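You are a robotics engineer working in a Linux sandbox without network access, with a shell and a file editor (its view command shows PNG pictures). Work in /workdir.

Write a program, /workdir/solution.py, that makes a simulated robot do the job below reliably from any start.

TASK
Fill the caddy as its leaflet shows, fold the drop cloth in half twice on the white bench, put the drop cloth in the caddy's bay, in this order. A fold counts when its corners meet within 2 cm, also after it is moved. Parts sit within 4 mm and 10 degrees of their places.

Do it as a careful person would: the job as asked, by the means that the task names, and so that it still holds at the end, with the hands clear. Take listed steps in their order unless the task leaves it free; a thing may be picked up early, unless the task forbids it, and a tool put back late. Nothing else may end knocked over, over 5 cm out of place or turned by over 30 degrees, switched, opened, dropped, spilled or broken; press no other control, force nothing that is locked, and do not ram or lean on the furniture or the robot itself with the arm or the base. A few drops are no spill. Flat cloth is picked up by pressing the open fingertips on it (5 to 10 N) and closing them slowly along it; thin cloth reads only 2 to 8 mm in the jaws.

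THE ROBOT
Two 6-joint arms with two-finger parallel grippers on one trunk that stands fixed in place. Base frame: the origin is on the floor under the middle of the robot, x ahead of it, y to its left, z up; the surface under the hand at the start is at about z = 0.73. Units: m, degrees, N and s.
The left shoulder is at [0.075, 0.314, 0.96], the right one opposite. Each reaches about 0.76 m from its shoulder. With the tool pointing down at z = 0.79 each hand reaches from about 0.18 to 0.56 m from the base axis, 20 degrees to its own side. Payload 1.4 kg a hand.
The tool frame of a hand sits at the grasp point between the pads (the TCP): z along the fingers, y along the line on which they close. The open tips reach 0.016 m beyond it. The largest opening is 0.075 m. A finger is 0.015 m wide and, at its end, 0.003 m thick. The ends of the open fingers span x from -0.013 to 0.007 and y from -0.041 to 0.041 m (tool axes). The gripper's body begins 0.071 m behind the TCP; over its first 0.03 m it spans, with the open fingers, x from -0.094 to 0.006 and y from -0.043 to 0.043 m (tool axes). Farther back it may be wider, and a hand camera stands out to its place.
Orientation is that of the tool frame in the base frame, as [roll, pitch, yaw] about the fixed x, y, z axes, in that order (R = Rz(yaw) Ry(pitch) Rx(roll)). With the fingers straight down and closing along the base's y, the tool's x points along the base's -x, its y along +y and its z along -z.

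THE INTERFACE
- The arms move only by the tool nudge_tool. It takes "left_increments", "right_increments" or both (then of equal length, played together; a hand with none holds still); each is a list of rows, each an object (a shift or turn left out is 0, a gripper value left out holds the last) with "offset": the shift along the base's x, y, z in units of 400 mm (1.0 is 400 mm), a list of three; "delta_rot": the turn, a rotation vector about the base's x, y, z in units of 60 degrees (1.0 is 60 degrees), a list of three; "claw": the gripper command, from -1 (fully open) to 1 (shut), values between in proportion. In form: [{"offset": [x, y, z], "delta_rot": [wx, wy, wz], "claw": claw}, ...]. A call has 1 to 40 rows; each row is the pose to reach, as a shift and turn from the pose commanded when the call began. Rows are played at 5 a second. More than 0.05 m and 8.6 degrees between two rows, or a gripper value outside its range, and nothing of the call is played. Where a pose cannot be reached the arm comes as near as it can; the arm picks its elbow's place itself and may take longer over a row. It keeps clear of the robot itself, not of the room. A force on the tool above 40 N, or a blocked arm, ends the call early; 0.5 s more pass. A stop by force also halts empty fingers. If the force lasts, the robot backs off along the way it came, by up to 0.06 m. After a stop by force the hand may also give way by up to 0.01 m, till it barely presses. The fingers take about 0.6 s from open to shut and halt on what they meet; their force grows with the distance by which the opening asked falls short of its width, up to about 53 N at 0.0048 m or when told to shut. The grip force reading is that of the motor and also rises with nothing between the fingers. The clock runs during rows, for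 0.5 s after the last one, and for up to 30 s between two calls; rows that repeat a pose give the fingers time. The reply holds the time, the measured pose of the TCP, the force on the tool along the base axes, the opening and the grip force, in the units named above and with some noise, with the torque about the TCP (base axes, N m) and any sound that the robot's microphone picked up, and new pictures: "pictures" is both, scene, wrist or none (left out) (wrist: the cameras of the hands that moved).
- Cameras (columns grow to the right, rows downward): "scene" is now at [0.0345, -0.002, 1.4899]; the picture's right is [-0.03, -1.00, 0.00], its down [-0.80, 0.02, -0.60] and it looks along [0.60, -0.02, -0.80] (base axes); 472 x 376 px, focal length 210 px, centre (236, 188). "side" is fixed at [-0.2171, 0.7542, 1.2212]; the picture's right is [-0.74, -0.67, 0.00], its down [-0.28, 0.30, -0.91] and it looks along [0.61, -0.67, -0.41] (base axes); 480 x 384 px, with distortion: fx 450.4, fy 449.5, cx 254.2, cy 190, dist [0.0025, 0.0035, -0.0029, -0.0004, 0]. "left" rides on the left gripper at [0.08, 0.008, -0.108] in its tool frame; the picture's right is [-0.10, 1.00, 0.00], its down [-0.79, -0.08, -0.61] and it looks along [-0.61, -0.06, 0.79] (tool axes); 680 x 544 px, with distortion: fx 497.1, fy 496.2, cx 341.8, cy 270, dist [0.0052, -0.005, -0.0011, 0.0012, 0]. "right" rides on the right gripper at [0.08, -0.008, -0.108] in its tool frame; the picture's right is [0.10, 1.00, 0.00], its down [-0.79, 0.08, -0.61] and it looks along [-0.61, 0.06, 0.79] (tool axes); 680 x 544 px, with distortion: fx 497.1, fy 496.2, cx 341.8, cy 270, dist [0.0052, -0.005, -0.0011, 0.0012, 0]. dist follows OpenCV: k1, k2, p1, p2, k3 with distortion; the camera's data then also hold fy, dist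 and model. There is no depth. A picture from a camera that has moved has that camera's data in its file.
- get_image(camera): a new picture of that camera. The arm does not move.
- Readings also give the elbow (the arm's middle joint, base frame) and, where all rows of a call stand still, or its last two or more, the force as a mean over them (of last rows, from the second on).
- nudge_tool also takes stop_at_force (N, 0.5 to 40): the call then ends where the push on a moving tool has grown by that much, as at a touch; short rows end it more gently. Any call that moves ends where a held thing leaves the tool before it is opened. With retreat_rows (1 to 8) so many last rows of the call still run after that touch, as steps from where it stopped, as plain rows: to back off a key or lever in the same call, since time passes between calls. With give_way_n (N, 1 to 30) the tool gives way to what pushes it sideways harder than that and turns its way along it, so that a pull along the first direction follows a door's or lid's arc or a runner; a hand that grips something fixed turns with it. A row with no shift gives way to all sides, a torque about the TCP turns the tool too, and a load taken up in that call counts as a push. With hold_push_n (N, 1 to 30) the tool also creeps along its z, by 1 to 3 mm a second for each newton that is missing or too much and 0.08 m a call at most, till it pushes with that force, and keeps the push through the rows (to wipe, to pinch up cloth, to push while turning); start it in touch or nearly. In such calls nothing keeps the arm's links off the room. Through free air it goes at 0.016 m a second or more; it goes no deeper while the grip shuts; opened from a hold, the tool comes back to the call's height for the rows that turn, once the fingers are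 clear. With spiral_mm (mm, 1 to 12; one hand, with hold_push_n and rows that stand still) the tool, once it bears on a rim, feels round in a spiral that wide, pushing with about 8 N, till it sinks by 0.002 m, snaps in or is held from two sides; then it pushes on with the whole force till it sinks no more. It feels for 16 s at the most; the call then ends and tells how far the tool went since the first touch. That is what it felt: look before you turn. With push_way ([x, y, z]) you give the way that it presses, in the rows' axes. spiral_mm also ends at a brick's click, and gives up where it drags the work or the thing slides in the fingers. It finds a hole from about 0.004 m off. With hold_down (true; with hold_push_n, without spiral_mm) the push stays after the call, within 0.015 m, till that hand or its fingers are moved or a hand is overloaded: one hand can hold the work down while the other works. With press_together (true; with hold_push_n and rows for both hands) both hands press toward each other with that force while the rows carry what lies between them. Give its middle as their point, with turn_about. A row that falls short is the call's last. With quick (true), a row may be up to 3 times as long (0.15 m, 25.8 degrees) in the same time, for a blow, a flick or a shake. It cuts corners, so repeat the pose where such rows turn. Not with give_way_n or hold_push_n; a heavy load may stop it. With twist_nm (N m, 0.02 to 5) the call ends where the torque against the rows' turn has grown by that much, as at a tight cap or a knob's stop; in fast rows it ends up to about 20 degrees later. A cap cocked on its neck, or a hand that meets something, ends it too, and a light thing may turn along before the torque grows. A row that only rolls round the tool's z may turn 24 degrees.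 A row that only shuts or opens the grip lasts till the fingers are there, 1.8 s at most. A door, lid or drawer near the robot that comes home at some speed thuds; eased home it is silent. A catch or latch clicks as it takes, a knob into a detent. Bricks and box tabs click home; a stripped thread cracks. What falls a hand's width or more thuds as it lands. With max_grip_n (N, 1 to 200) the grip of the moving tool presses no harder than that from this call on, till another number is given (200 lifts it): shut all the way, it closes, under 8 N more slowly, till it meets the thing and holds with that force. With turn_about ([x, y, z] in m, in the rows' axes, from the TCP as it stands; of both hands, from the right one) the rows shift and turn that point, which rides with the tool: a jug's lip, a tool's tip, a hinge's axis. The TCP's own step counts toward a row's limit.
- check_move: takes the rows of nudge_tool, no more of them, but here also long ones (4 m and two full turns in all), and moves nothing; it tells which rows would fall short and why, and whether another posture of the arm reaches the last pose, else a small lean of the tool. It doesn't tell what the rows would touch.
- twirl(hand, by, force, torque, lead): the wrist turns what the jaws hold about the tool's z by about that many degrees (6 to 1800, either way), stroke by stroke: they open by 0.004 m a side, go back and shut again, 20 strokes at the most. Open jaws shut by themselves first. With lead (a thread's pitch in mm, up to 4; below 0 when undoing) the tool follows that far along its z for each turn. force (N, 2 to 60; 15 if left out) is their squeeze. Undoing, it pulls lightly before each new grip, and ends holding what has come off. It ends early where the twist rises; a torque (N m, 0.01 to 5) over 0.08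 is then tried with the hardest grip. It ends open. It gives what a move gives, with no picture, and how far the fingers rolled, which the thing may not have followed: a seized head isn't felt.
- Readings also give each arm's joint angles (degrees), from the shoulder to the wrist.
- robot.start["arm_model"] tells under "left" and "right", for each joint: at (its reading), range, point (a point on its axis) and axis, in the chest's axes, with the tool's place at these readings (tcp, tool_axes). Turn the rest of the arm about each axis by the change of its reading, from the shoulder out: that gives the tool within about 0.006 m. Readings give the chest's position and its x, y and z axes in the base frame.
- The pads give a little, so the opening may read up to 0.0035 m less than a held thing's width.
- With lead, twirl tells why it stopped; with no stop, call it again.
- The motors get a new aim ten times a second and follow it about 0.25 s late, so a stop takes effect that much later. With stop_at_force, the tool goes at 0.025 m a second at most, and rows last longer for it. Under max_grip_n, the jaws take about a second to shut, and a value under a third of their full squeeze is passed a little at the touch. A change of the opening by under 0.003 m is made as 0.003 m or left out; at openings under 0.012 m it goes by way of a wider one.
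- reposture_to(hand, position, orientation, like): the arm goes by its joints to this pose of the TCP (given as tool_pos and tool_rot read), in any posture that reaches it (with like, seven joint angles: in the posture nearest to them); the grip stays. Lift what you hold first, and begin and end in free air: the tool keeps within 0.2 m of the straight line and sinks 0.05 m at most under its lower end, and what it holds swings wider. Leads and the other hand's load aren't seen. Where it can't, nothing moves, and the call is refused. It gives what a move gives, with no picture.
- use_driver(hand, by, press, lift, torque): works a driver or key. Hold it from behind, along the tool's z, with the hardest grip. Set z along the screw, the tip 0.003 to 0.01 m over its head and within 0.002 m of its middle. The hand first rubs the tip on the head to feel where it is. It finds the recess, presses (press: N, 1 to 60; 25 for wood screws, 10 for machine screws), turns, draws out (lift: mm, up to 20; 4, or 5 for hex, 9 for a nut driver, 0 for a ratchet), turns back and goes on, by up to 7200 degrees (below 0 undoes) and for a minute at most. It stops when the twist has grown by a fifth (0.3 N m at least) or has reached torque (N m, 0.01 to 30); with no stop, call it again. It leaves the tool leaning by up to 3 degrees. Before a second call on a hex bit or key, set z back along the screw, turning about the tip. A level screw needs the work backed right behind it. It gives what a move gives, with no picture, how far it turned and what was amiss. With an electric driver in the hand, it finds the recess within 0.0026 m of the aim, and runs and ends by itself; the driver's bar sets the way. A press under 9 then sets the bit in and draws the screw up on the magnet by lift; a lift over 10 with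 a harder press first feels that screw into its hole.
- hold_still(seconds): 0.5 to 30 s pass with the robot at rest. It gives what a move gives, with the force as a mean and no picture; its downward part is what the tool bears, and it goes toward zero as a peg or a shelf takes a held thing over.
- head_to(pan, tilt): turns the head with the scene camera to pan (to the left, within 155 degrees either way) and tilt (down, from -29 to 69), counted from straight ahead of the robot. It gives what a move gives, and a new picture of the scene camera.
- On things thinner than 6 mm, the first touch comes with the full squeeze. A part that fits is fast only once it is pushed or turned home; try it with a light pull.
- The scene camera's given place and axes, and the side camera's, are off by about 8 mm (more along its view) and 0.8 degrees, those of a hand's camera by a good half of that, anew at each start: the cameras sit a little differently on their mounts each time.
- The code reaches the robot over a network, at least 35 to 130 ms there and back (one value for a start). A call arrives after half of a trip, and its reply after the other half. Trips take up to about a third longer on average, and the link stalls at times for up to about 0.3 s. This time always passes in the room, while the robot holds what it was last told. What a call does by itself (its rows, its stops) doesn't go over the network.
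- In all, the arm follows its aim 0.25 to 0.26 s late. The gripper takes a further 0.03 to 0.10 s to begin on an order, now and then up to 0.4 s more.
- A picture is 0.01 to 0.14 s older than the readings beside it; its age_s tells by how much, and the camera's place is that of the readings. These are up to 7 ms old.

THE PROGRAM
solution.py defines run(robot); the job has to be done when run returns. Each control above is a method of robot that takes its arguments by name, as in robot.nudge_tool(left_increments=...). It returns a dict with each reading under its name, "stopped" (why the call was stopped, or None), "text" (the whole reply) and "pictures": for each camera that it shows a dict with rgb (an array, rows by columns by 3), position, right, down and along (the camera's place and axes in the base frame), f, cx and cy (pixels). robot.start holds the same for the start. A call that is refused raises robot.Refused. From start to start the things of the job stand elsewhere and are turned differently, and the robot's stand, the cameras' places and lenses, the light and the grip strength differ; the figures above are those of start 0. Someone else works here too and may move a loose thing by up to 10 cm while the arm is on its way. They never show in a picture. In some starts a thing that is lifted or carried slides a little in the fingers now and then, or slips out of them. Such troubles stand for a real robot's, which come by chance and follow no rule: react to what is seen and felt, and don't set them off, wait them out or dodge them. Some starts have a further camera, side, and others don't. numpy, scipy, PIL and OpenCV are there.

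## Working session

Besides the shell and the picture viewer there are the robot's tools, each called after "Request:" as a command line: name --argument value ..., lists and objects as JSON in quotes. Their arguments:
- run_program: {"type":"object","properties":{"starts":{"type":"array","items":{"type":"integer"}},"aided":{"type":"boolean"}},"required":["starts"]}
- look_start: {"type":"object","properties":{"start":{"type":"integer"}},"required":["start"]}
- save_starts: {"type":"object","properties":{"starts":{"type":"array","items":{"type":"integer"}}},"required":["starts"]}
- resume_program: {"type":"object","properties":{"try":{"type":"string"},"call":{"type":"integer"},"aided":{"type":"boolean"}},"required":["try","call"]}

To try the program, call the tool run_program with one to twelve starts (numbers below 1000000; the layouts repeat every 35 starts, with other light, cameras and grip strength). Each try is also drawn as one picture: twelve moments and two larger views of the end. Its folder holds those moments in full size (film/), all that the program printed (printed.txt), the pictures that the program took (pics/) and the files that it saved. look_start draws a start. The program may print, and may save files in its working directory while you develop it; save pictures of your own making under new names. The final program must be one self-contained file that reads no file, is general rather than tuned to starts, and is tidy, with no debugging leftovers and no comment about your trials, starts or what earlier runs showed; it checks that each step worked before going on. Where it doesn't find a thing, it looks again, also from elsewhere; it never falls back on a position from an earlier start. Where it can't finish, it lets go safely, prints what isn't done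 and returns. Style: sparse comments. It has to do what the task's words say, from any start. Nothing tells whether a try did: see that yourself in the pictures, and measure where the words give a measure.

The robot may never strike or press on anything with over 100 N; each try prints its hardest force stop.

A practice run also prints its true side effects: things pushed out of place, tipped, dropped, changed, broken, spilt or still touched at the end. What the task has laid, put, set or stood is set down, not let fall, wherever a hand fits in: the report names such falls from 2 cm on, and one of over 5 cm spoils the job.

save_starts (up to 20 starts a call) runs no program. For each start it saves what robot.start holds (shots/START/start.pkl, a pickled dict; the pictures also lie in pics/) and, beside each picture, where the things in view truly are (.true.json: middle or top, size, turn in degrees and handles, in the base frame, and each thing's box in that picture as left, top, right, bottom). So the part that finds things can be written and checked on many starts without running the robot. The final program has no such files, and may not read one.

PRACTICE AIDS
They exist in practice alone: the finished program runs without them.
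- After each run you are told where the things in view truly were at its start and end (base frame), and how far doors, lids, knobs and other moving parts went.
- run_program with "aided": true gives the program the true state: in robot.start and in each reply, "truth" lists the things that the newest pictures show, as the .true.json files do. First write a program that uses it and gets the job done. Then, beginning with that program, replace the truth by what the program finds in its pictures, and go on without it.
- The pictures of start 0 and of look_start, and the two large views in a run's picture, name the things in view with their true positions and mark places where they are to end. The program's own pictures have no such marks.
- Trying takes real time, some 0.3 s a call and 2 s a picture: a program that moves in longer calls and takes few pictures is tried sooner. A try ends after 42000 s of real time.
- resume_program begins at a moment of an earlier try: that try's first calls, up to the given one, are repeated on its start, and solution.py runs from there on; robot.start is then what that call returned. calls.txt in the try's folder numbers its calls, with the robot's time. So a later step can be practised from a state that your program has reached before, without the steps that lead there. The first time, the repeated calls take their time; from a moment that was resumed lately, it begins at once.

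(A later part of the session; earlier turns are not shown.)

View /tmp/s.png

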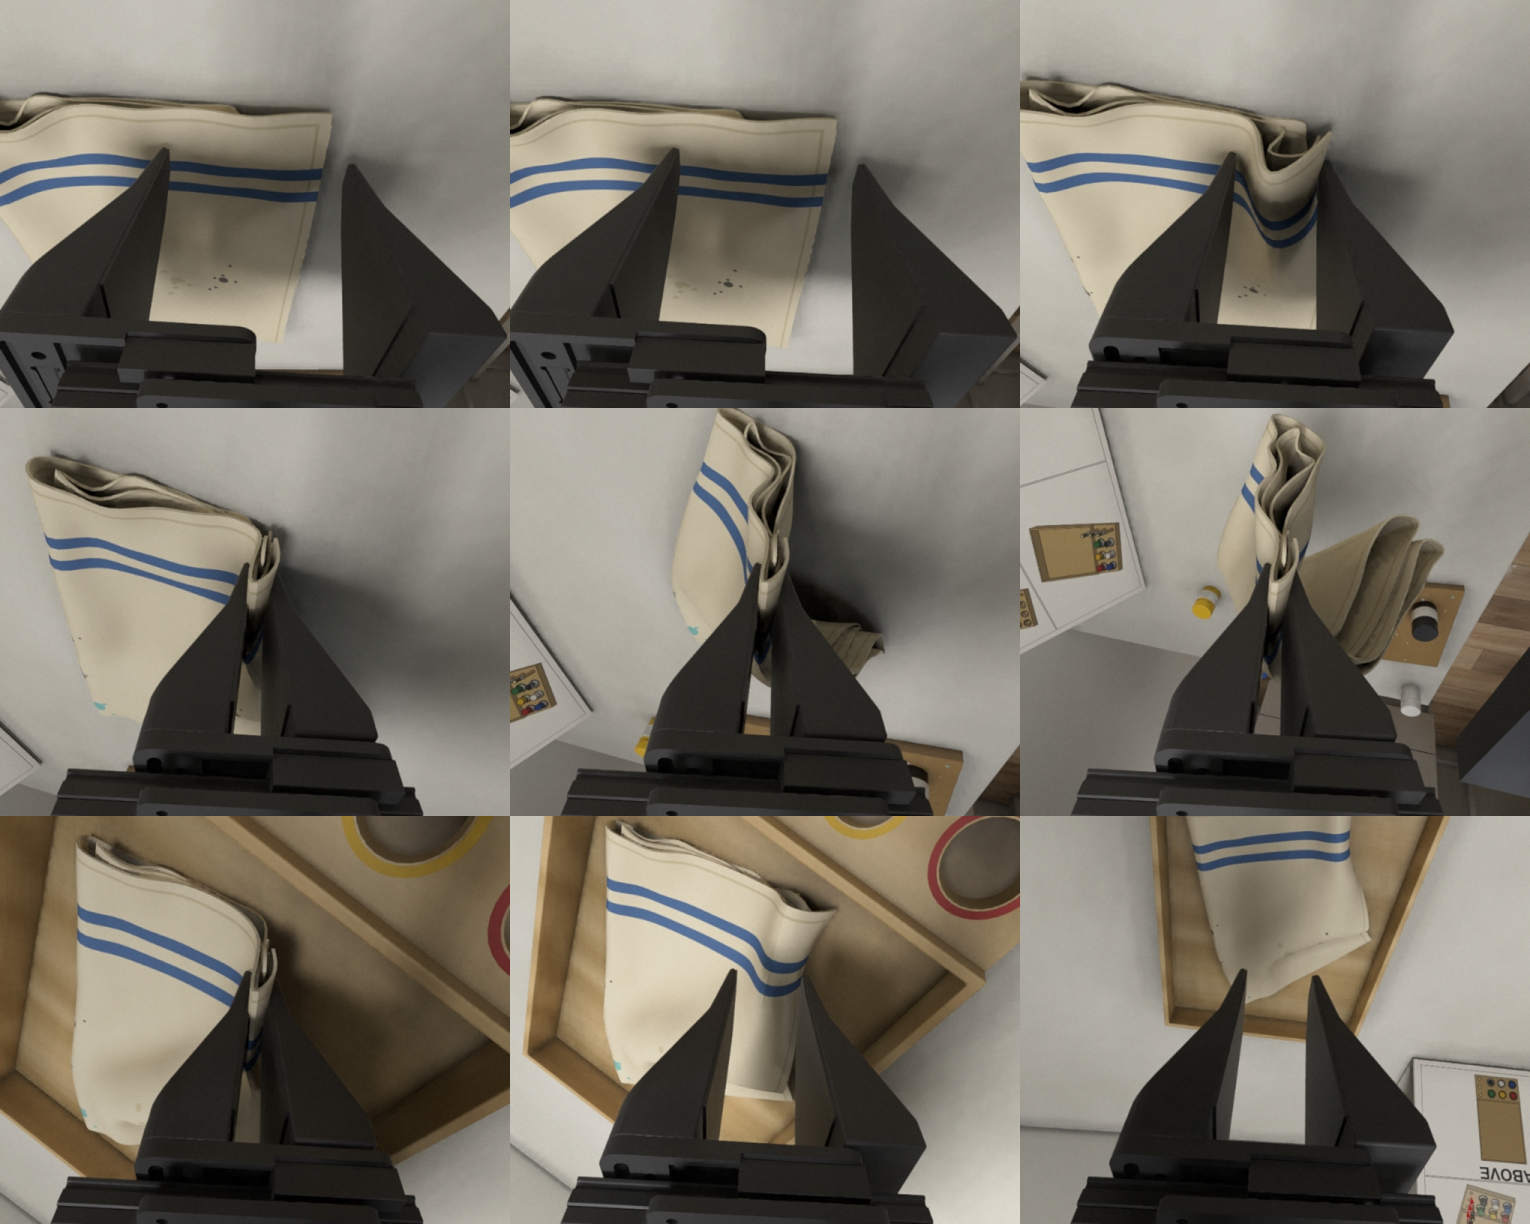

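```bash
cd /workdir
cat src/p_cloth.py src/b_arm.py
```

```text
# ------------------------------------------------------------------- cloth

def attitude(heading, lean, towards=None):
    """A hand's heading, and the level vector by which its fingers lean."""
    return np.r_[heading, lean * level(heading if towards is None else towards)[:2]]


def attitude_of(R):
    lean = np.arccos(-R[2, 2]) * unit(R[:2, 2])
    return np.r_[bearing(-turn([-lean[1], lean[0], 0]) @ R[:, 0]), lean]


def tip_pose(tips, attitudes):
    """Tool poses whose fingertips rest on these points."""
    heading, x, y = np.moveaxis(attitudes, -1, 0)
    R = turn(np.stack([y, -x, 0 * x], -1)) @ hand_frame(heading, 0)
    return tips - R @ [0.001, 0, 0.0145] + UP * 0.0055 * np.abs(R[..., 2, :1]), R


def fit_attitudes(world, tips, wishes, weights, width, rolls=None):
    """Hand attitudes along the ways of the fingertips, as near to the wishes as reach and room allow.

    With rolls, the closing lines keep these slopes. Gives the poses and the worst shortfall in metres.
    """
    arms, wish = list(tips), np.array(list(wishes.values()))
    spheres = hand_spheres(width)
    spheres = spheres[spheres[:, 2] < -0.01]

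    def shortfalls(attitudes):
        poses = {arm: tip_pose(tips[arm], a) for arm, a in zip(arms, attitudes)}
        postures = {arm: arm.joints(*pose) for arm, pose in poses.items()}
        lacks = [0.025 - arms_gap(postures, width)] if len(arms) > 1 else []
        for arm, (p, R) in poses.items():
            lacks += [*(0.1 * (0.16 - margins(postures[arm]))).T, 0.016 - trunk_clearance(arm, spheres, p, R),
                      0.018 - world.clearance(spheres, p, R)]
        return np.maximum(lacks, 0), poses

    def residuals(x):
        attitudes = wish + (x - 10).reshape(wish.shape)
        lacks, poses = shortfalls(attitudes)
        slopes = [30 * (poses[arm][1][:, 2, 1] - roll) for arm, roll in (rolls or {}).items()]
        bends = 2 * np.diff(attitudes - wish, axis=1, prepend=(attitudes - wish)[:, :1])
        return np.vstack([150 * lacks, *slopes, *((attitudes - wish) * weights).mT, *bends.mT]).T.ravel()

    x = np.full(wish.size, 10.0)
    count = wish.shape[1]
    near = np.eye(count) + np.eye(count, k=-1)
    pattern = np.tile(np.kron(near, np.ones((len(residuals(x)) // count, 3))), len(arms))
    x = least_squares(residuals, x, jac_sparsity=pattern, bounds=(8.9, 11.1), diff_step=1e-3, max_nfev=40, ftol=1e-3).x
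    lacks, poses = shortfalls(wish + (x - 10).reshape(wish.shape))
    return poses, lacks.max()


class Arm:
    """One arm: its calibration, and commands that lead each joint by its friction lag."""

    def __init__(self, name, start):
        self.name = name
        self.side = 1 if name == 'left' else -1
        self.base = np.array([0.06, 0.3 * self.side, 0])
        self.offsets, self.shift, self.tilt = np.zeros(6), np.zeros(3), np.zeros(3)
        self.read(start)
        self.aim = self.q.copy()
        self.opening = OPEN
        self.lag = np.stack([np.zeros(6), radians([0.25, 1.1, 0.8, 0.6, 0.7, 0.7])], 1)
        self.lag_cov = np.tile(np.diag(radians([0.3, 0.25]) ** 2), (6, 1, 1))
        camera = start['pictures'][name]
        p, R = forward(self.base, self.q)[:2]
        self.eye = R.T @ (camera['position'] - p), R.T @ camera_axes(camera)
        self.attempt, self.failures, self.shyness = None, [], 0

    @contextmanager
    def wary(self):
        """If the step fails, keep away from the pose that was attempted, and from the trunk if the arm was stopped."""
        try:
            yield
        except Trouble as trouble:
            log('TROUBLE', trouble)  #D
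            self.failures.append(self.attempt)
            self.shyness += 0.005 * isinstance(trouble, Blocked)

    def take_heart(self):
        self.failures, self.shyness = [], 0

    def read(self, reply):
        R = Rotation.from_euler('xyz', reply[self.name + '_tool_rot'], degrees=True).as_matrix()
        self.q = inverse(self.base, np.array(reply[self.name + '_tool_pos']), R)
        self.width = reply[self.name + '_width']
        self.force = np.array(reply[self.name + '_contact_force'])

    @property
    def mount(self):
        """The shift and turn by which the whole arm is off."""
        pivot, R = self.base + 0.96 * UP, turn(self.tilt + [0.002 * self.side, -0.015, 0])
        return pivot - R @ pivot + self.shift, R

    def chain(self, q=None):
        """Like forward, but as the arm truly stands."""
        origin, M = self.mount
        p, R, points, axes = forward(self.base, (self.q if q is None else q) + self.offsets)
        return p @ M.T + origin, M @ R, points @ M.T + origin, axes @ M.T

    def pose(self, q=None):
        return self.chain(q)[:2]

    def joints(self, p, R):
        origin, M = self.mount
        return inverse(self.base, (p - origin) @ M, M.T @ R) - self.offsets

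    def slack(self, p, R):
        """How far the joints stay from their limits, in radians; negative out of reach."""
        return margins(self.joints(p, R)).min(-1)

    def jacobian(self, point):
        """How a point that rides with the tool moves with each joint."""
        _, _, origins, axes = self.chain()
        return np.cross(axes, point - origins).T

    def raised(self, p, R, z):
        """The pose lifted to at least that height, and drawn in as far as the reach demands."""
        if z <= p[2]:
            return p, R
        points = at_height(p, z) - np.outer(np.arange(0, 0.15, 0.005), level(bearing(p - self.base)))
        return points[np.argmax(self.slack(points, R) > 0.03)], R

    def line(self, poses, start=None):
        """Joint path along straight lines through the poses."""
        q = self.q if start is None else start
        path, (p0, R0) = [q[None]], self.pose(q)
        for p, R in poses:
            w = turn_of(R @ R0.T)
            t = np.linspace(0, 1, 2 + int(max(norm(p - p0) / 0.01, norm(w) / 0.04)))[1:, None]
            path.append(self.joints(p0 + t * (p - p0), turn(t * w) @ R0))
            p0, R0 = p, R
        return self.checked(np.vstack(path))

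    def arc(self, pose, start=None):
        """Joint path that turns all joints evenly."""
        q, goal = self.q if start is None else start, self.joints(*pose)
        return self.checked(np.linspace(q, goal, 2 + int(np.abs(goal - q).max() / 0.03)))

    def checked(self, path):
        if (margins(path[1:]) + [0, 0, 0.2, 0, 0, 0]).min() < -0.07:
            raise Trouble(f'the {self.name} hand cannot reach')
        return path

    def effort(self, path):
        """Progress along a joint path, in rows at full speed."""
        p, R = forward(self.base, path)[:2]
        shifts, turns = norm(np.diff(p, axis=0), axis=1), norm(turn_of(R[1:] @ R[:-1].mT), axis=1)
        return np.r_[0, np.cumsum(np.maximum(shifts / 0.04, turns / 0.125) + 1e-6)]

    def lead(self, path):
        """Commands that drag the joints along the path."""
        middle, half = self.lag.T
        aims, aim, q = [], self.aim, self.q
        for goal in path:
            moving = np.abs(goal - q) > 0.08 * half + radians(0.02)
            aim = np.where(moving, goal + middle + half * np.sign(goal - q), aim)
            q = np.where(moving, goal, q)
            aims.append(np.clip(aim, JOINT_LOW, JOINT_HIGH))
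        return aims

    def learn(self, before, aims):
        """Update each joint's dead band from the lag that is left after a free move."""
        middle, half = self.lag.T
        q, way = before, np.zeros(6)
        for aim in aims:
            dragged = np.clip(q, aim - middle - half, aim - middle + half)
            way = np.where(np.abs(dragged - q) > 1e-4, np.sign(dragged - q), way)
            q = dragged
        for j in np.flatnonzero(way):
            h = np.array([1, way[j]])
            travel = min(np.abs(self.q - before).max(), 0.5)
            cov = self.lag_cov[j] + np.diag(radians([0.3, 0.15]) ** 2) * (travel + 0.02)
            gain = cov @ h / (h @ cov @ h + radians(0.15) ** 2)
            self.lag[j] += gain * (self.aim[j] - self.q[j] - h @ self.lag[j])
            self.lag_cov[j] = cov - np.outer(gain, h @ cov)
        self.lag[:, 1] = np.clip(self.lag[:, 1], radians(0.1), radians(2))
        self.lag[:, 0] = np.clip(self.lag[:, 0], *(self.aim - self.q + np.outer([-1.2, 1.2], self.lag[:, 1])))

    def forget_aim(self):
        """The robot has reset its command to about where the arm is."""
        self.aim = self.q.copy()
        self.lag[:, 0] = 0
        self.lag_cov[:] = np.diag(radians([0.6, 0.1]) ** 2)


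def camera_axes(picture):
    u, _, vt = np.linalg.svd(np.c_[picture['right'], picture['down'], picture['along']])
    return u @ vt


class Body:
    """Plays joint paths on the robot."""

    def __init__(self, robot):
        self.robot = robot
        self.left, self.right = self.arms = Arm('left', robot.start), Arm('right', robot.start)
        self.reply = robot.start

    def call(self, control, **arguments):
        self.reply = getattr(self.robot, control)(**arguments)
        for arm in self.arms:
            arm.read(self.reply)
        return self.reply

    def send(self, aims, openings=None, **options):
        """One call through the commanded joint angles; steps that are too long are split."""
        poses = {arm: [forward(arm.base, q)[:2] for q in [arm.aim, *aims[arm]]] for arm in aims}
        count = len(next(iter(aims.values())))
        widths = {arm: np.r_[arm.opening, np.broadcast_to((openings or {}).get(arm, arm.opening), count)] for arm in aims}
        rows = {arm: [] for arm in aims}
        for i in range(count):
            steps = {arm: (way[i + 1][0] - way[i][0], turn_of(way[i + 1][1] @ way[i][1].T)) for arm, way in poses.items()}
            parts = 1 + int(max(max(norm(d) / 0.049, norm(w) / 0.147) for d, w in steps.values()))
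            for arm, (d, w) in steps.items():
                p, R = poses[arm][i]
                rows[arm] += [(p + t * d, turn(t * w) @ R, widths[arm][i + 1]) for t in np.arange(1, parts + 1) / parts]
        origin = {arm: poses[arm][0] for arm in aims}
        total = len(next(iter(rows.values())))
        for first in range(0, total, 40):
            arguments = dict(options)
            if first + 40 < total:
                arguments.pop('pictures', None)
            for arm in aims:
                p0, R0 = origin[arm]
                arguments[arm.name + '_increments'] = [
                    {'offset': ((p - p0) / 0.4).tolist(), 'delta_rot': (turn_of(R @ R0.T) * 3 / pi).tolist(),
                     'claw': float(np.clip(1 - 2 * width / OPEN, -1, 1))} for p, R, width in rows[arm][first:first + 40]]
                origin[arm] = rows[arm][first:first + 40][-1][:2]
            reply = self.call('nudge_tool', **arguments)
            short = [arm for arm in aims if reply['stopped'] or f'{arm.name} hand out of reach' in reply['text']]
            for arm in aims:
                arm.aim, arm.opening = aims[arm][-1], widths[arm][-1]
            for arm in short:
                arm.forget_aim()
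            if short:
                return False
        return True

    def move(self, paths, speed=1.0, openings=None, free=True, rest=0, **options):
        """Run joint paths together, easing in and out. False if the robot stopped short."""
        efforts = {arm: arm.effort(path) for arm, path in paths.items()}
        length = max(effort[-1] for effort in efforts.values()) / speed
        pace = [1.0]
        while sum(pace) < length:
            i = np.arange(len(pace) + 1)
            pace = np.minimum(1, np.minimum(0.5 * (i + 1), 0.25 * 2.0 ** i[::-1]))
        t = np.r_[np.cumsum(pace) / sum(pace), np.ones(rest)]
        before = {arm: arm.q for arm in paths}
        aims = {arm: arm.lead(np.stack([np.interp(t * efforts[arm][-1], efforts[arm], joint) for joint in path.T], 1))
                for arm, path in paths.items()}
        done = self.send(aims, openings, **options)
        if done and free:
            for arm in paths:
                arm.learn(before[arm], aims[arm])
        return done

    def reach(self, goals, within=0.002, tries=3, speed=0.5, **options):
        """Straight to the goal poses, then correct what is left."""
        for _ in range(tries):
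            if not self.move({arm: arm.line([pose]) for arm, pose in goals.items()}, speed, **options):
                return False
            goals = {arm: (p, R) for arm, (p, R) in goals.items()
                     if norm(arm.pose()[0] - p) > within or norm(turn_of(arm.pose()[1] @ R.T)) > 10 * within}
            if not goals:
                break
        return True

    def inch(self, arm, *steps, free=True, **options):
        """Turn a few joints by these steps in turn, while their friction holds the others."""
        middle, half = arm.lag.T
        before, q, aims = arm.q, arm.q, []
        for step in steps:
            rows = 2 + int(np.abs(step).max() / 0.015)
            aims += list(q + middle + half * np.sign(step) + np.outer(np.arange(1, rows + 1) / rows, step))
            q = q + step
        done = self.send({arm: aims + aims[-1:]}, **options)
        if done and free:
            arm.learn(before, aims)
        return done

    def ease(self, *arms):
        """Stop pushing, without moving."""
        return self.send({arm: [arm.q + arm.lag[:, 0]] * 2 for arm in arms})

    def grip(self, openings, rows=1, **options):
        """Change the openings evenly over some rows while the arms stand still."""
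        ramps = {arm: np.linspace(min(arm.opening, arm.width) if width < arm.width else arm.width, width, rows + 1)[1:]
                 for arm, width in openings.items()}
        return self.send({arm: [arm.aim] * rows for arm in openings}, ramps, **options)
```

```bash
cd /workdir && cat src/a_base.py src/f_hands.py dev/rec.py; cat dev/dc.sh; cat dev/fake.py
```

```text
"""Fill the paint caddy, fold the drop cloth twice and lay it in the caddy's bay."""
from contextlib import contextmanager, suppress
from copy import copy
from functools import cache, reduce
from itertools import chain
from typing import NamedTuple

import cv2
import numpy as np
from numpy import cos, pi, radians, sin
from numpy.linalg import norm
from scipy import ndimage
from scipy.optimize import least_squares
from scipy.spatial.transform import Rotation

BENCH = 0.73
EAST, NORTH, UP = np.eye(3)
OPEN = 0.075


class Trouble(Exception):
    """A step could not be done."""


class Blocked(Trouble):
    """The arm did not get where it was sent."""


class Dropped(Exception):
    """What the hand held is gone."""


# ---------------------------------------------------------------- geometry

def turn(vector):
    return Rotation.from_rotvec(vector).as_matrix()


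def turn_of(matrix):
    return Rotation.from_matrix(matrix).as_rotvec()


def about(axis, angle):
    angle = np.asarray(angle)[..., None, None]
    cross = np.cross(np.eye(3), axis)
    return np.eye(3) + sin(angle) * cross + (1 - cos(angle)) * (cross @ cross)


def unit(v):
    return v / np.maximum(norm(v, axis=-1, keepdims=True), 1e-12)


def level(angle):
    """Horizontal unit vectors."""
    return np.stack([cos(angle), sin(angle), np.zeros_like(angle)], -1)


def bearing(v):
    return np.arctan2(v[..., 1], v[..., 0])


def wrap(angle):
    return (angle + pi) % (2 * pi) - pi


def at_height(point, z):
    return np.array([point[0], point[1], z])


def frame_along(axis, side):
    x = unit(np.cross(side, axis))
    return np.c_[x, np.cross(axis, x), axis]


def hand_frame(heading, pitch):
    """Fingers down, then leaning forward by pitch towards heading."""
    return about(UP, heading) @ about(NORTH, pi - pitch)


# -------------------------------------------------------------- kinematics

SHOULDER, UPPER_ARM, FOREARM, WRIST = np.array([[0.02, 0, 0.96], [0, 0, 0.264], [0.245, 0, 0.06], [0.074, 0, 0]])
TOOL_OFFSET = np.array([0.044, 0, 0.1663])
TOOL_AT_ZERO = about(NORTH, pi / 2)
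JOINT_LOW = radians([-140, -88, -72, -88, -88, -118])
JOINT_HIGH = radians([140, 118, 85, 88, 88, 118])


def forward(base, q):
    """TCP, tool axes, and a point and an axis for each joint; for one or many postures."""
    q = np.moveaxis(q, -1, 0)
    swing = about(UP, q[0])
    upper, fore, wrist = (swing @ about(NORTH, angle) for angle in np.cumsum(q[1:4], 0))
    R = wrist @ about(UP, q[4]) @ about(EAST, q[5]) @ TOOL_AT_ZERO
    zero = np.zeros_like(R[..., 0])
    points = base + np.cumsum([zero, swing @ SHOULDER, upper @ UPPER_ARM, fore @ FOREARM, wrist @ WRIST, zero], 0)
    axes = np.array([swing[..., 2], swing[..., 1], swing[..., 1], swing[..., 1], wrist[..., 2], R[..., 2]])
    return points[5] + R @ TOOL_OFFSET, R, points, axes


def inverse(base, p, R):
    """Joint angles for one or many tool poses; the elbow bends past its limit where the arm is too short."""
    centre = p - R @ TOOL_OFFSET - base
    swing = bearing(centre)
    M = about(UP, -swing) @ R @ TOOL_AT_ZERO.T
    dip = np.arctan2(-M[..., 2, 0], M[..., 0, 0])
    r = np.hypot(centre[..., 0], centre[..., 1]) - SHOULDER[0] - WRIST[0] * cos(dip)
    z = centre[..., 2] - SHOULDER[2] + WRIST[0] * sin(dip)
    upper, fore = norm(UPPER_ARM), norm(FOREARM)
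    stretch = (r * r + z * z - upper ** 2 - fore ** 2) / (2 * upper * fore)
    bend = np.arccos(np.clip(stretch, -1, 1)) - np.sqrt(np.maximum(stretch - 1, 0))
    lift = np.arctan2(r, z) - np.arctan2(fore * sin(bend), upper + fore * cos(bend))
    elbow = bend - np.arctan2(FOREARM[0], FOREARM[2])
    return np.stack([swing, lift, elbow, dip - lift - elbow, np.arcsin(np.clip(M[..., 1, 0], -1, 1)),
                     np.arctan2(-M[..., 1, 2], M[..., 1, 1])], -1)


def margins(q):
    return np.minimum(q - JOINT_LOW, JOINT_HIGH - q)


class Worker(Body):
    """Moves about the bench and looks at it."""

    def __init__(self, robot):
        super().__init__(robot)
        self.world = None

    def picture(self, arm):
        """What the arm's camera shows now."""
        pictures = self.reply.get('pictures') or {}
        if arm.name not in pictures:
            pictures = self.robot.get_image(camera=arm.name)['pictures']
        return View(pictures[arm.name], arm).hide_gripper()

    def parking(self, arm):
        out = radians(72) * arm.side
        return at_height(arm.base + 0.33 * level(out), 0.98), hand_frame(out, 0.1)

    def route(self, arm, pose, load=None, start=None):
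        """The lowest joint path to the pose that keeps clear of everything."""
        spheres = hand_spheres(max(arm.opening, arm.width))
        spheres = spheres if load is None else np.vstack([spheres, load.spheres()])
        skip = () if load is None else (load.name,)
        start = arm.q if start is None else start
        ends = arm.pose(start), pose
        best = -1, None
        for z in np.arange(min(ends[0][0][2], pose[0][2]), 1.02, 0.025):
            over = [arm.raised(p, R, z) for p, R in ends]
            try:
                rise = arm.line(over[:1], start)
                across = arm.arc(over[1], rise[-1])
                path = np.vstack([rise, across, arm.line([pose], across[-1])])
            except Trouble:
                continue
            p, R = arm.pose(path)
            wanted = np.minimum(0.02, 0.25 * np.minimum(norm(p - p[0], axis=1), norm(p - p[-1], axis=1)))
            margins = self.world.clearance(spheres, p, R, skip) - wanted, 4 * (trunk_clearance(arm, spheres, p, R) - 0.4 * wanted)
            margin = min(m.min() - min(0, m[0], m[-1]) for m in margins)
            best = max(best, (margin, path), key=lambda option: option[0])
            if margin >= -0.001:
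                break
        if best[0] < -0.015:
            raise Trouble(f'no free way for the {arm.name} hand')
        return best[1]

    def travel(self, goals, load=None, speed=1.0, **options):
        paths = {arm: self.route(arm, pose, load) for arm, pose in goals.items()}
        for idle in set(self.arms) - set(goals):
            if arms_gap({**paths, idle: idle.q}, OPEN).min() < 0.06:
                self.move({idle: self.route(idle, self.parking(idle))})
        self.move(paths, speed, **options)
        for arm, (p, _) in goals.items():
            if norm(arm.pose()[0] - p) > 0.03:
                raise Blocked(f'the {arm.name} hand was stopped on its way')

    def park(self, *arms):
        away = {arm: self.parking(arm) for arm in arms if norm(arm.pose()[0] - self.parking(arm)[0]) > 0.05}
        if away:
            self.travel(away)

    def viewpoint(self, arm, target, distance, swing, pitch, lowest=0.9, row=130):
        """The usable pose nearest to one that shows target in that row, swing degrees off the arm's direction."""
        swings, pitches, distances = (a.ravel() for a in np.meshgrid(
            np.arange(-60, 61, 15), np.arange(-25, 46, 10), np.arange(-0.09, 0.16, 0.03)))
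        R = hand_frame(bearing(target - arm.base) + radians(swing + swings), radians(pitches))
        ray = R @ arm.eye[1] @ unit(np.array([0, (row - 270) / 497, 1]))
        p = target - ray * (distance + distances)[:, None] - R @ arm.eye[0]
        cost = np.abs(swings) / 30 + np.abs(pitches - pitch) / 20 + np.abs(distances) / 0.05
        cost += 100 * ((arm.slack(p, R) < 0.08) | (p[:, 2] < lowest) | (trunk_clearance(arm, hand_spheres(OPEN), p, R) < 0.02))
        cost += 100 * (self.world.clearance(hand_spheres(OPEN), p, R) < 0.03) + 100 * (np.abs(bearing(p - arm.base)) > 1.6)
        best = cost.argmin()
        return (p[best], R[best]) if cost[best] < 100 else None

    def overview(self):
        """Rough places of caddy, board and cloth from the head camera."""
        self.move({arm: arm.arc(self.parking(arm)) for arm in self.arms}, openings={arm: OPEN for arm in self.arms})
        for pan, tilt in ((0, 56), (-12, 50), (12, 62)):
            view = View(self.call('head_to', pan=pan, tilt=tilt)['pictures']['scene'])
            found = [find_landmark(Caddy([0.47, -0.35, 0]), view, radians(np.arange(0, 360, 6))),
                     find_landmark(Board([0.42, 0.28, 0]), view, radians(np.arange(-180, 0, 6))),
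                     find_landmark(Sheet([0.45, 0.05, 0]), view, radians(np.arange(-24, 25, 4)))]
            if min(share for _, share in found) > 0.35:
                return World(*(mark for mark, _ in found), self.arms)
        raise Trouble('caddy, board and cloth were not all found')

    def look_down(self):
        """Pictures of the landmarks from high up and from many sides, with the postures."""
        world = self.world
        holes, board, sheet = world.caddy.world([0, -0.12, 0.02]), world.board.frame[0], world.sheet
        wishes = {self.left: [(board + [-0.06, 0, 0], 0.42, 0, -15), (board + [-0.14, 0.02, 0], 0.36, 10, -25),
                              (board + [0.03, 0.03, 0], 0.36, 50, -5), (board + [0.17, 0.02, 0], 0.36, 0, -15),
                              (board + [0.13, 0, 0], 0.32, -50, 5), (board + [0.1, -0.03, 0], 0.3, 30, 25),
                              (sheet.world([0.08, 0.05, 0]), 0.34, 0, 25), (sheet.world([-0.13, 0.12, 0]), 0.33, -30, 5)],
                  self.right: [(holes, 0.36, 0, -5), (holes, 0.26, -45, 5), (holes, 0.22, 0, 35), (holes, 0.24, 45, 15),
                               (sheet.world([-0.1, -0.08, 0]), 0.33, 20, 5), (sheet.world([0.1, -0.08, 0]), 0.32, -20, 25),
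                               (holes, 0.2, 15, -15), (world.caddy.frame[0], 0.36, -15, 15)]}
        shots = {arm: [] for arm in self.arms}
        for pair in zip(*wishes.values()):
            goals = {arm: self.viewpoint(arm, *wish) or self.parking(arm) for arm, wish in zip(wishes, pair)}
            if goals[self.left][0][1] - goals[self.right][0][1] < 0.25:
                goals[self.right] = self.parking(self.right)
            self.move({arm: arm.arc(pose) for arm, pose in goals.items()}, rest=1, pictures='wrist')
            for arm in goals:
                shots[arm].append((self.reply['pictures'][arm.name], arm.q))
        return shots

    def look_across(self):
        """Low pictures from where each arm reaches over to the other's side."""
        world, views = self.world, []
        for arm, mark in ((self.right, world.board), (self.left, world.caddy)):
            for x, y, pitch, swing in ((0.3, 0.02, 0.4, 0.4), (0.35, 0.08, 0.6, 0)):
                p = np.array([x, 0.5 * world.sheet.place[1] - 0.02 - y * arm.side, 0.875])
                heading = bearing(p - arm.base)
                heading += np.clip(wrap(bearing(mark.frame[0] - p) - heading), -swing, swing)
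                with suppress(Trouble):
                    self.travel({arm: (p, hand_frame(heading, pitch))}, rest=1, pictures='wrist')
                    views.append(self.picture(arm))
        return views

    def refine(self, sightings, views):
        """Adjust all to these sightings, and then to ever closer ones in the views."""
        world = self.world
        for scale in (20, 6, 2):
            adjust(sightings, self.arms, world.landmarks, scale)
        for reach in (5, 3, 2):
            sightings = [s for view in views for s in sight(view, world.landmarks, reach)]
            adjust(sightings, self.arms, world.landmarks, reach / 4)
        world.parts = {i: world.brush_at_home(i) for i in range(3)}
        return sightings

    def survey(self):
        """Calibrate both arms on the landmarks. Gives the left hand's pictures from above."""
        world, views, sightings = self.world, [], []
        for (arm, shots), mark in zip(self.look_down().items(), (world.board, world.caddy)):
            if not calibrate_eye(arm, [picture for picture, _ in shots]):
                raise Trouble(f'the {arm.name} camera does not show its fingers')
            own = [View(picture, arm, q).hide_gripper() for picture, q in shots]
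            if calibrate_arm(arm, own, mark) < 150:
                raise Trouble(f'the {arm.name} camera does not show its landmark')
            sheet = sweep(world.sheet, own, 0.04, 0.004, radians(np.arange(-4, 5)), 4)[0][1]
            sightings += [s for view in own for s in sight(view, [mark])]
            sightings += [(view, world.sheet, *rest) for view in own for _, _, *rest in sight(view, [sheet], 5)]
            views += own
        sightings = self.refine(sightings, views)
        low = [view for view in self.look_across() if lock_on(view, world.landmarks, 35)]
        log('low views', len(low))  #D
        self.refine(sightings + [s for view in low for s in sight(view, world.landmarks)], views + low)
        return [view for view in views if view.arm is self.left]


# ---- development harness (not part of the final program)
import os, pickle, time, traceback
np.set_printoptions(precision=4, suppress=True, linewidth=170)
START = int(os.getcwd().split('start')[-1]) if 'start' in os.getcwd() else -1
_LOG = None; LIMIT = 1e9
def log(*a):
    global _LOG
    if _LOG is None: _LOG = open('log.txt', 'w') if START >= 0 else __import__('sys').stdout
    print(*a, file=_LOG, flush=True)
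class Recorder:
    def __init__(s, robot):
        s._r = robot; s.start = robot.start; s.Refused = robot.Refused; s.n = 0
        s.f = open('calls.pkl', 'wb'); s._dump('start', {}, robot.start); s.truth = {}; s._truth(robot.start)
    def _truth(s, r):
        t = r.get('truth') or []
        if isinstance(t, dict): t = t.get('things', [])
        if t: s.fresh = t
        for x in t: s.truth[x['name']] = x
    def _dump(s, name, k, r):
        r = dict(r)
        if r.get('pictures'): r['pictures'] = {c: {**p, 'rgb': cv2.imencode('.png', np.asarray(p['rgb']), [cv2.IMWRITE_PNG_COMPRESSION, 1])[1]} for c, p in r['pictures'].items()}
        pickle.dump((name, k, r), s.f); s.f.flush()
    def __getattr__(s, name):
        def call(**k):
            r = getattr(s._r, name)(**k); s.n += 1; s._dump(name, k, r); s._truth(r)
            if r.get('time', 0) > LIMIT: raise TimeoutError
            return r
        return call
def state_of(w):
    return dict(arms=[{k: v for k, v in a.__dict__.items()} for a in w.arms], marks=[m.place for m in (w.world.caddy, w.world.board, w.world.sheet)],
                parts={k: (p.foot, p.axis) for k, p in w.world.parts.items()}, done=w.world.done)
def dump_state(w, name='state'):
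    pickle.dump(state_of(w), open(f'{name}.pkl', 'wb')); log('state', name, 'after call', w.robot.n)
def load_state(cls, robot, path):
    d = pickle.load(open(path, 'rb')); w = cls.__new__(cls); w.robot = robot; w.reply = robot.start; w.sightings = []
    w.left, w.right = w.arms = Arm.__new__(Arm), Arm.__new__(Arm)
    for a, s in zip(w.arms, d['arms']): a.__dict__.update({'tilt': np.array([-.002 * s['side'], .015, 0]), 'attempt': None, 'failures': [], 'shyness': 0, **s})
    w.world = World(*(k(p) for k, p in zip((Caddy, Board, Sheet), d['marks'])), w.arms)
    w.world.parts = {k: Part(k, *v) for k, v in d['parts'].items()}; w.world.done = d['done']
    return w
def corners_now(w, cams=('scene', 'side')):
    for c in cams:
        try: w.robot.get_image(camera=c)
        except Exception: pass
    t = w.robot.truth.get('drop cloth', {}); return np.array(t.get('own_corners', np.zeros((4, 3)))), t.get('top_z'), t.get('lies_open')
def note(w, tag, *arms):
    for a in arms or w.arms:
        p, R = a.pose(); log(w.robot.n, tag, a.name, 'p', p, 'pitch %.1f' % np.degrees(np.arccos(-R[2, 2])), 'F', a.force, 'w %.4f g %.1f' % (a.width, w.reply[a.name + '_grip_force']), 'stop', w.reply['stopped'])
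STIFF = np.array([80, 80, 80, 10, 10, 10.])
def push_aim(a, F):
    p, R, o, ax = forward(a.base, a.q + a.offsets); tau = np.cross(ax, p + R[:, 2] * .014 - o) @ F
    return a.q + a.lag[:, 0] + tau / STIFF + a.lag[:, 1] * np.clip(tau / STIFF / a.lag[:, 1], -1, 1)
def fresh_state(cls, robot):
    w = load_state(cls, robot, f'/workdir/states/s{START}.pkl')
    for a in w.arms:
        a.read(robot.start); a.forget_aim(); a.opening = OPEN; a.lag[:, 1] = radians([0.25, 1.1, 0.8, 0.6, 0.7, 0.7])
    if type(robot).__name__ == 'Fake': robot.arms = {a.name: a for a in w.arms}
    return w
#!/bin/bash
# dc.sh driver : dry run of a cloth driver on ten starts
cd /workdir; export OMP_NUM_THREADS=1
timeout 550 python dev/dryc.py $1 ${A:-1 2 3 5 6} > /tmp/a.txt 2>&1 & timeout 550 python dev/dryc.py $1 ${B:-7 9 12 13 16} > /tmp/b.txt 2>&1; wait
cat /tmp/a.txt /tmp/b.txt | sed 's/K moved.*//' | grep -v "GAPS 0.00[0-3]" | grep -v '^ *File\|^ *[~^]\|^Trace\|^$' | tr -s ' ' | tr '\n' ';' | sed 's/--/\n--/g; s/>> lean got//g'
# ideal robot for dry runs of a driver: exec after lib.py
class Fake:
    class Refused(Exception): pass
    def __init__(s, start):
        s.start = shot(start); s.r = {k: v for k, v in s.start.items()}; s.t = 0; s.n = 0
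        s.pose = {h: (np.array(s.r[h + '_tool_pos']), Rotation.from_euler('xyz', s.r[h + '_tool_rot'], degrees=True).as_matrix()) for h in ('left', 'right')}
        s.truth = {t['name']: t for t in truth(start)}; s.fresh = truth(start)
    def floor(s, h, p, R):
        a = getattr(s, 'arms', {}).get(h)
        if a is None: return 0
        p, R = a.pose(inverse(a.base, p, R)); return BENCH + .001 - (p + R @ [0, 0, .0145])[2]
    def nudge_tool(s, **k):
        for h in ('left', 'right'):
            rows = k.get(h + '_increments')
            if rows:
                p, R = s.pose[h]; r = rows[-1]; s.pose[h] = p, R = p + .4 * np.array(r['offset']), turn(np.array(r['delta_rot']) * pi / 3) @ R
                s.r[h + '_tool_pos'] = p + UP * max(0, s.floor(h, p, R)); s.r[h + '_tool_rot'] = Rotation.from_matrix(R).as_euler('xyz', degrees=True); s.r[h + '_width'] = max(.003, (1 - r['claw']) / 2 * OPEN); n = len(rows)
        s.t += n * .2 + .6; s.n += 1
        return {**s.r, 'time': s.t, 'stopped': None, 'text': ''}
    def __getattr__(s, name):
        if name.startswith('_'): raise AttributeError(name)
        return lambda **k: {**s.r, 'time': s.t, 'stopped': None, 'text': ''}
```

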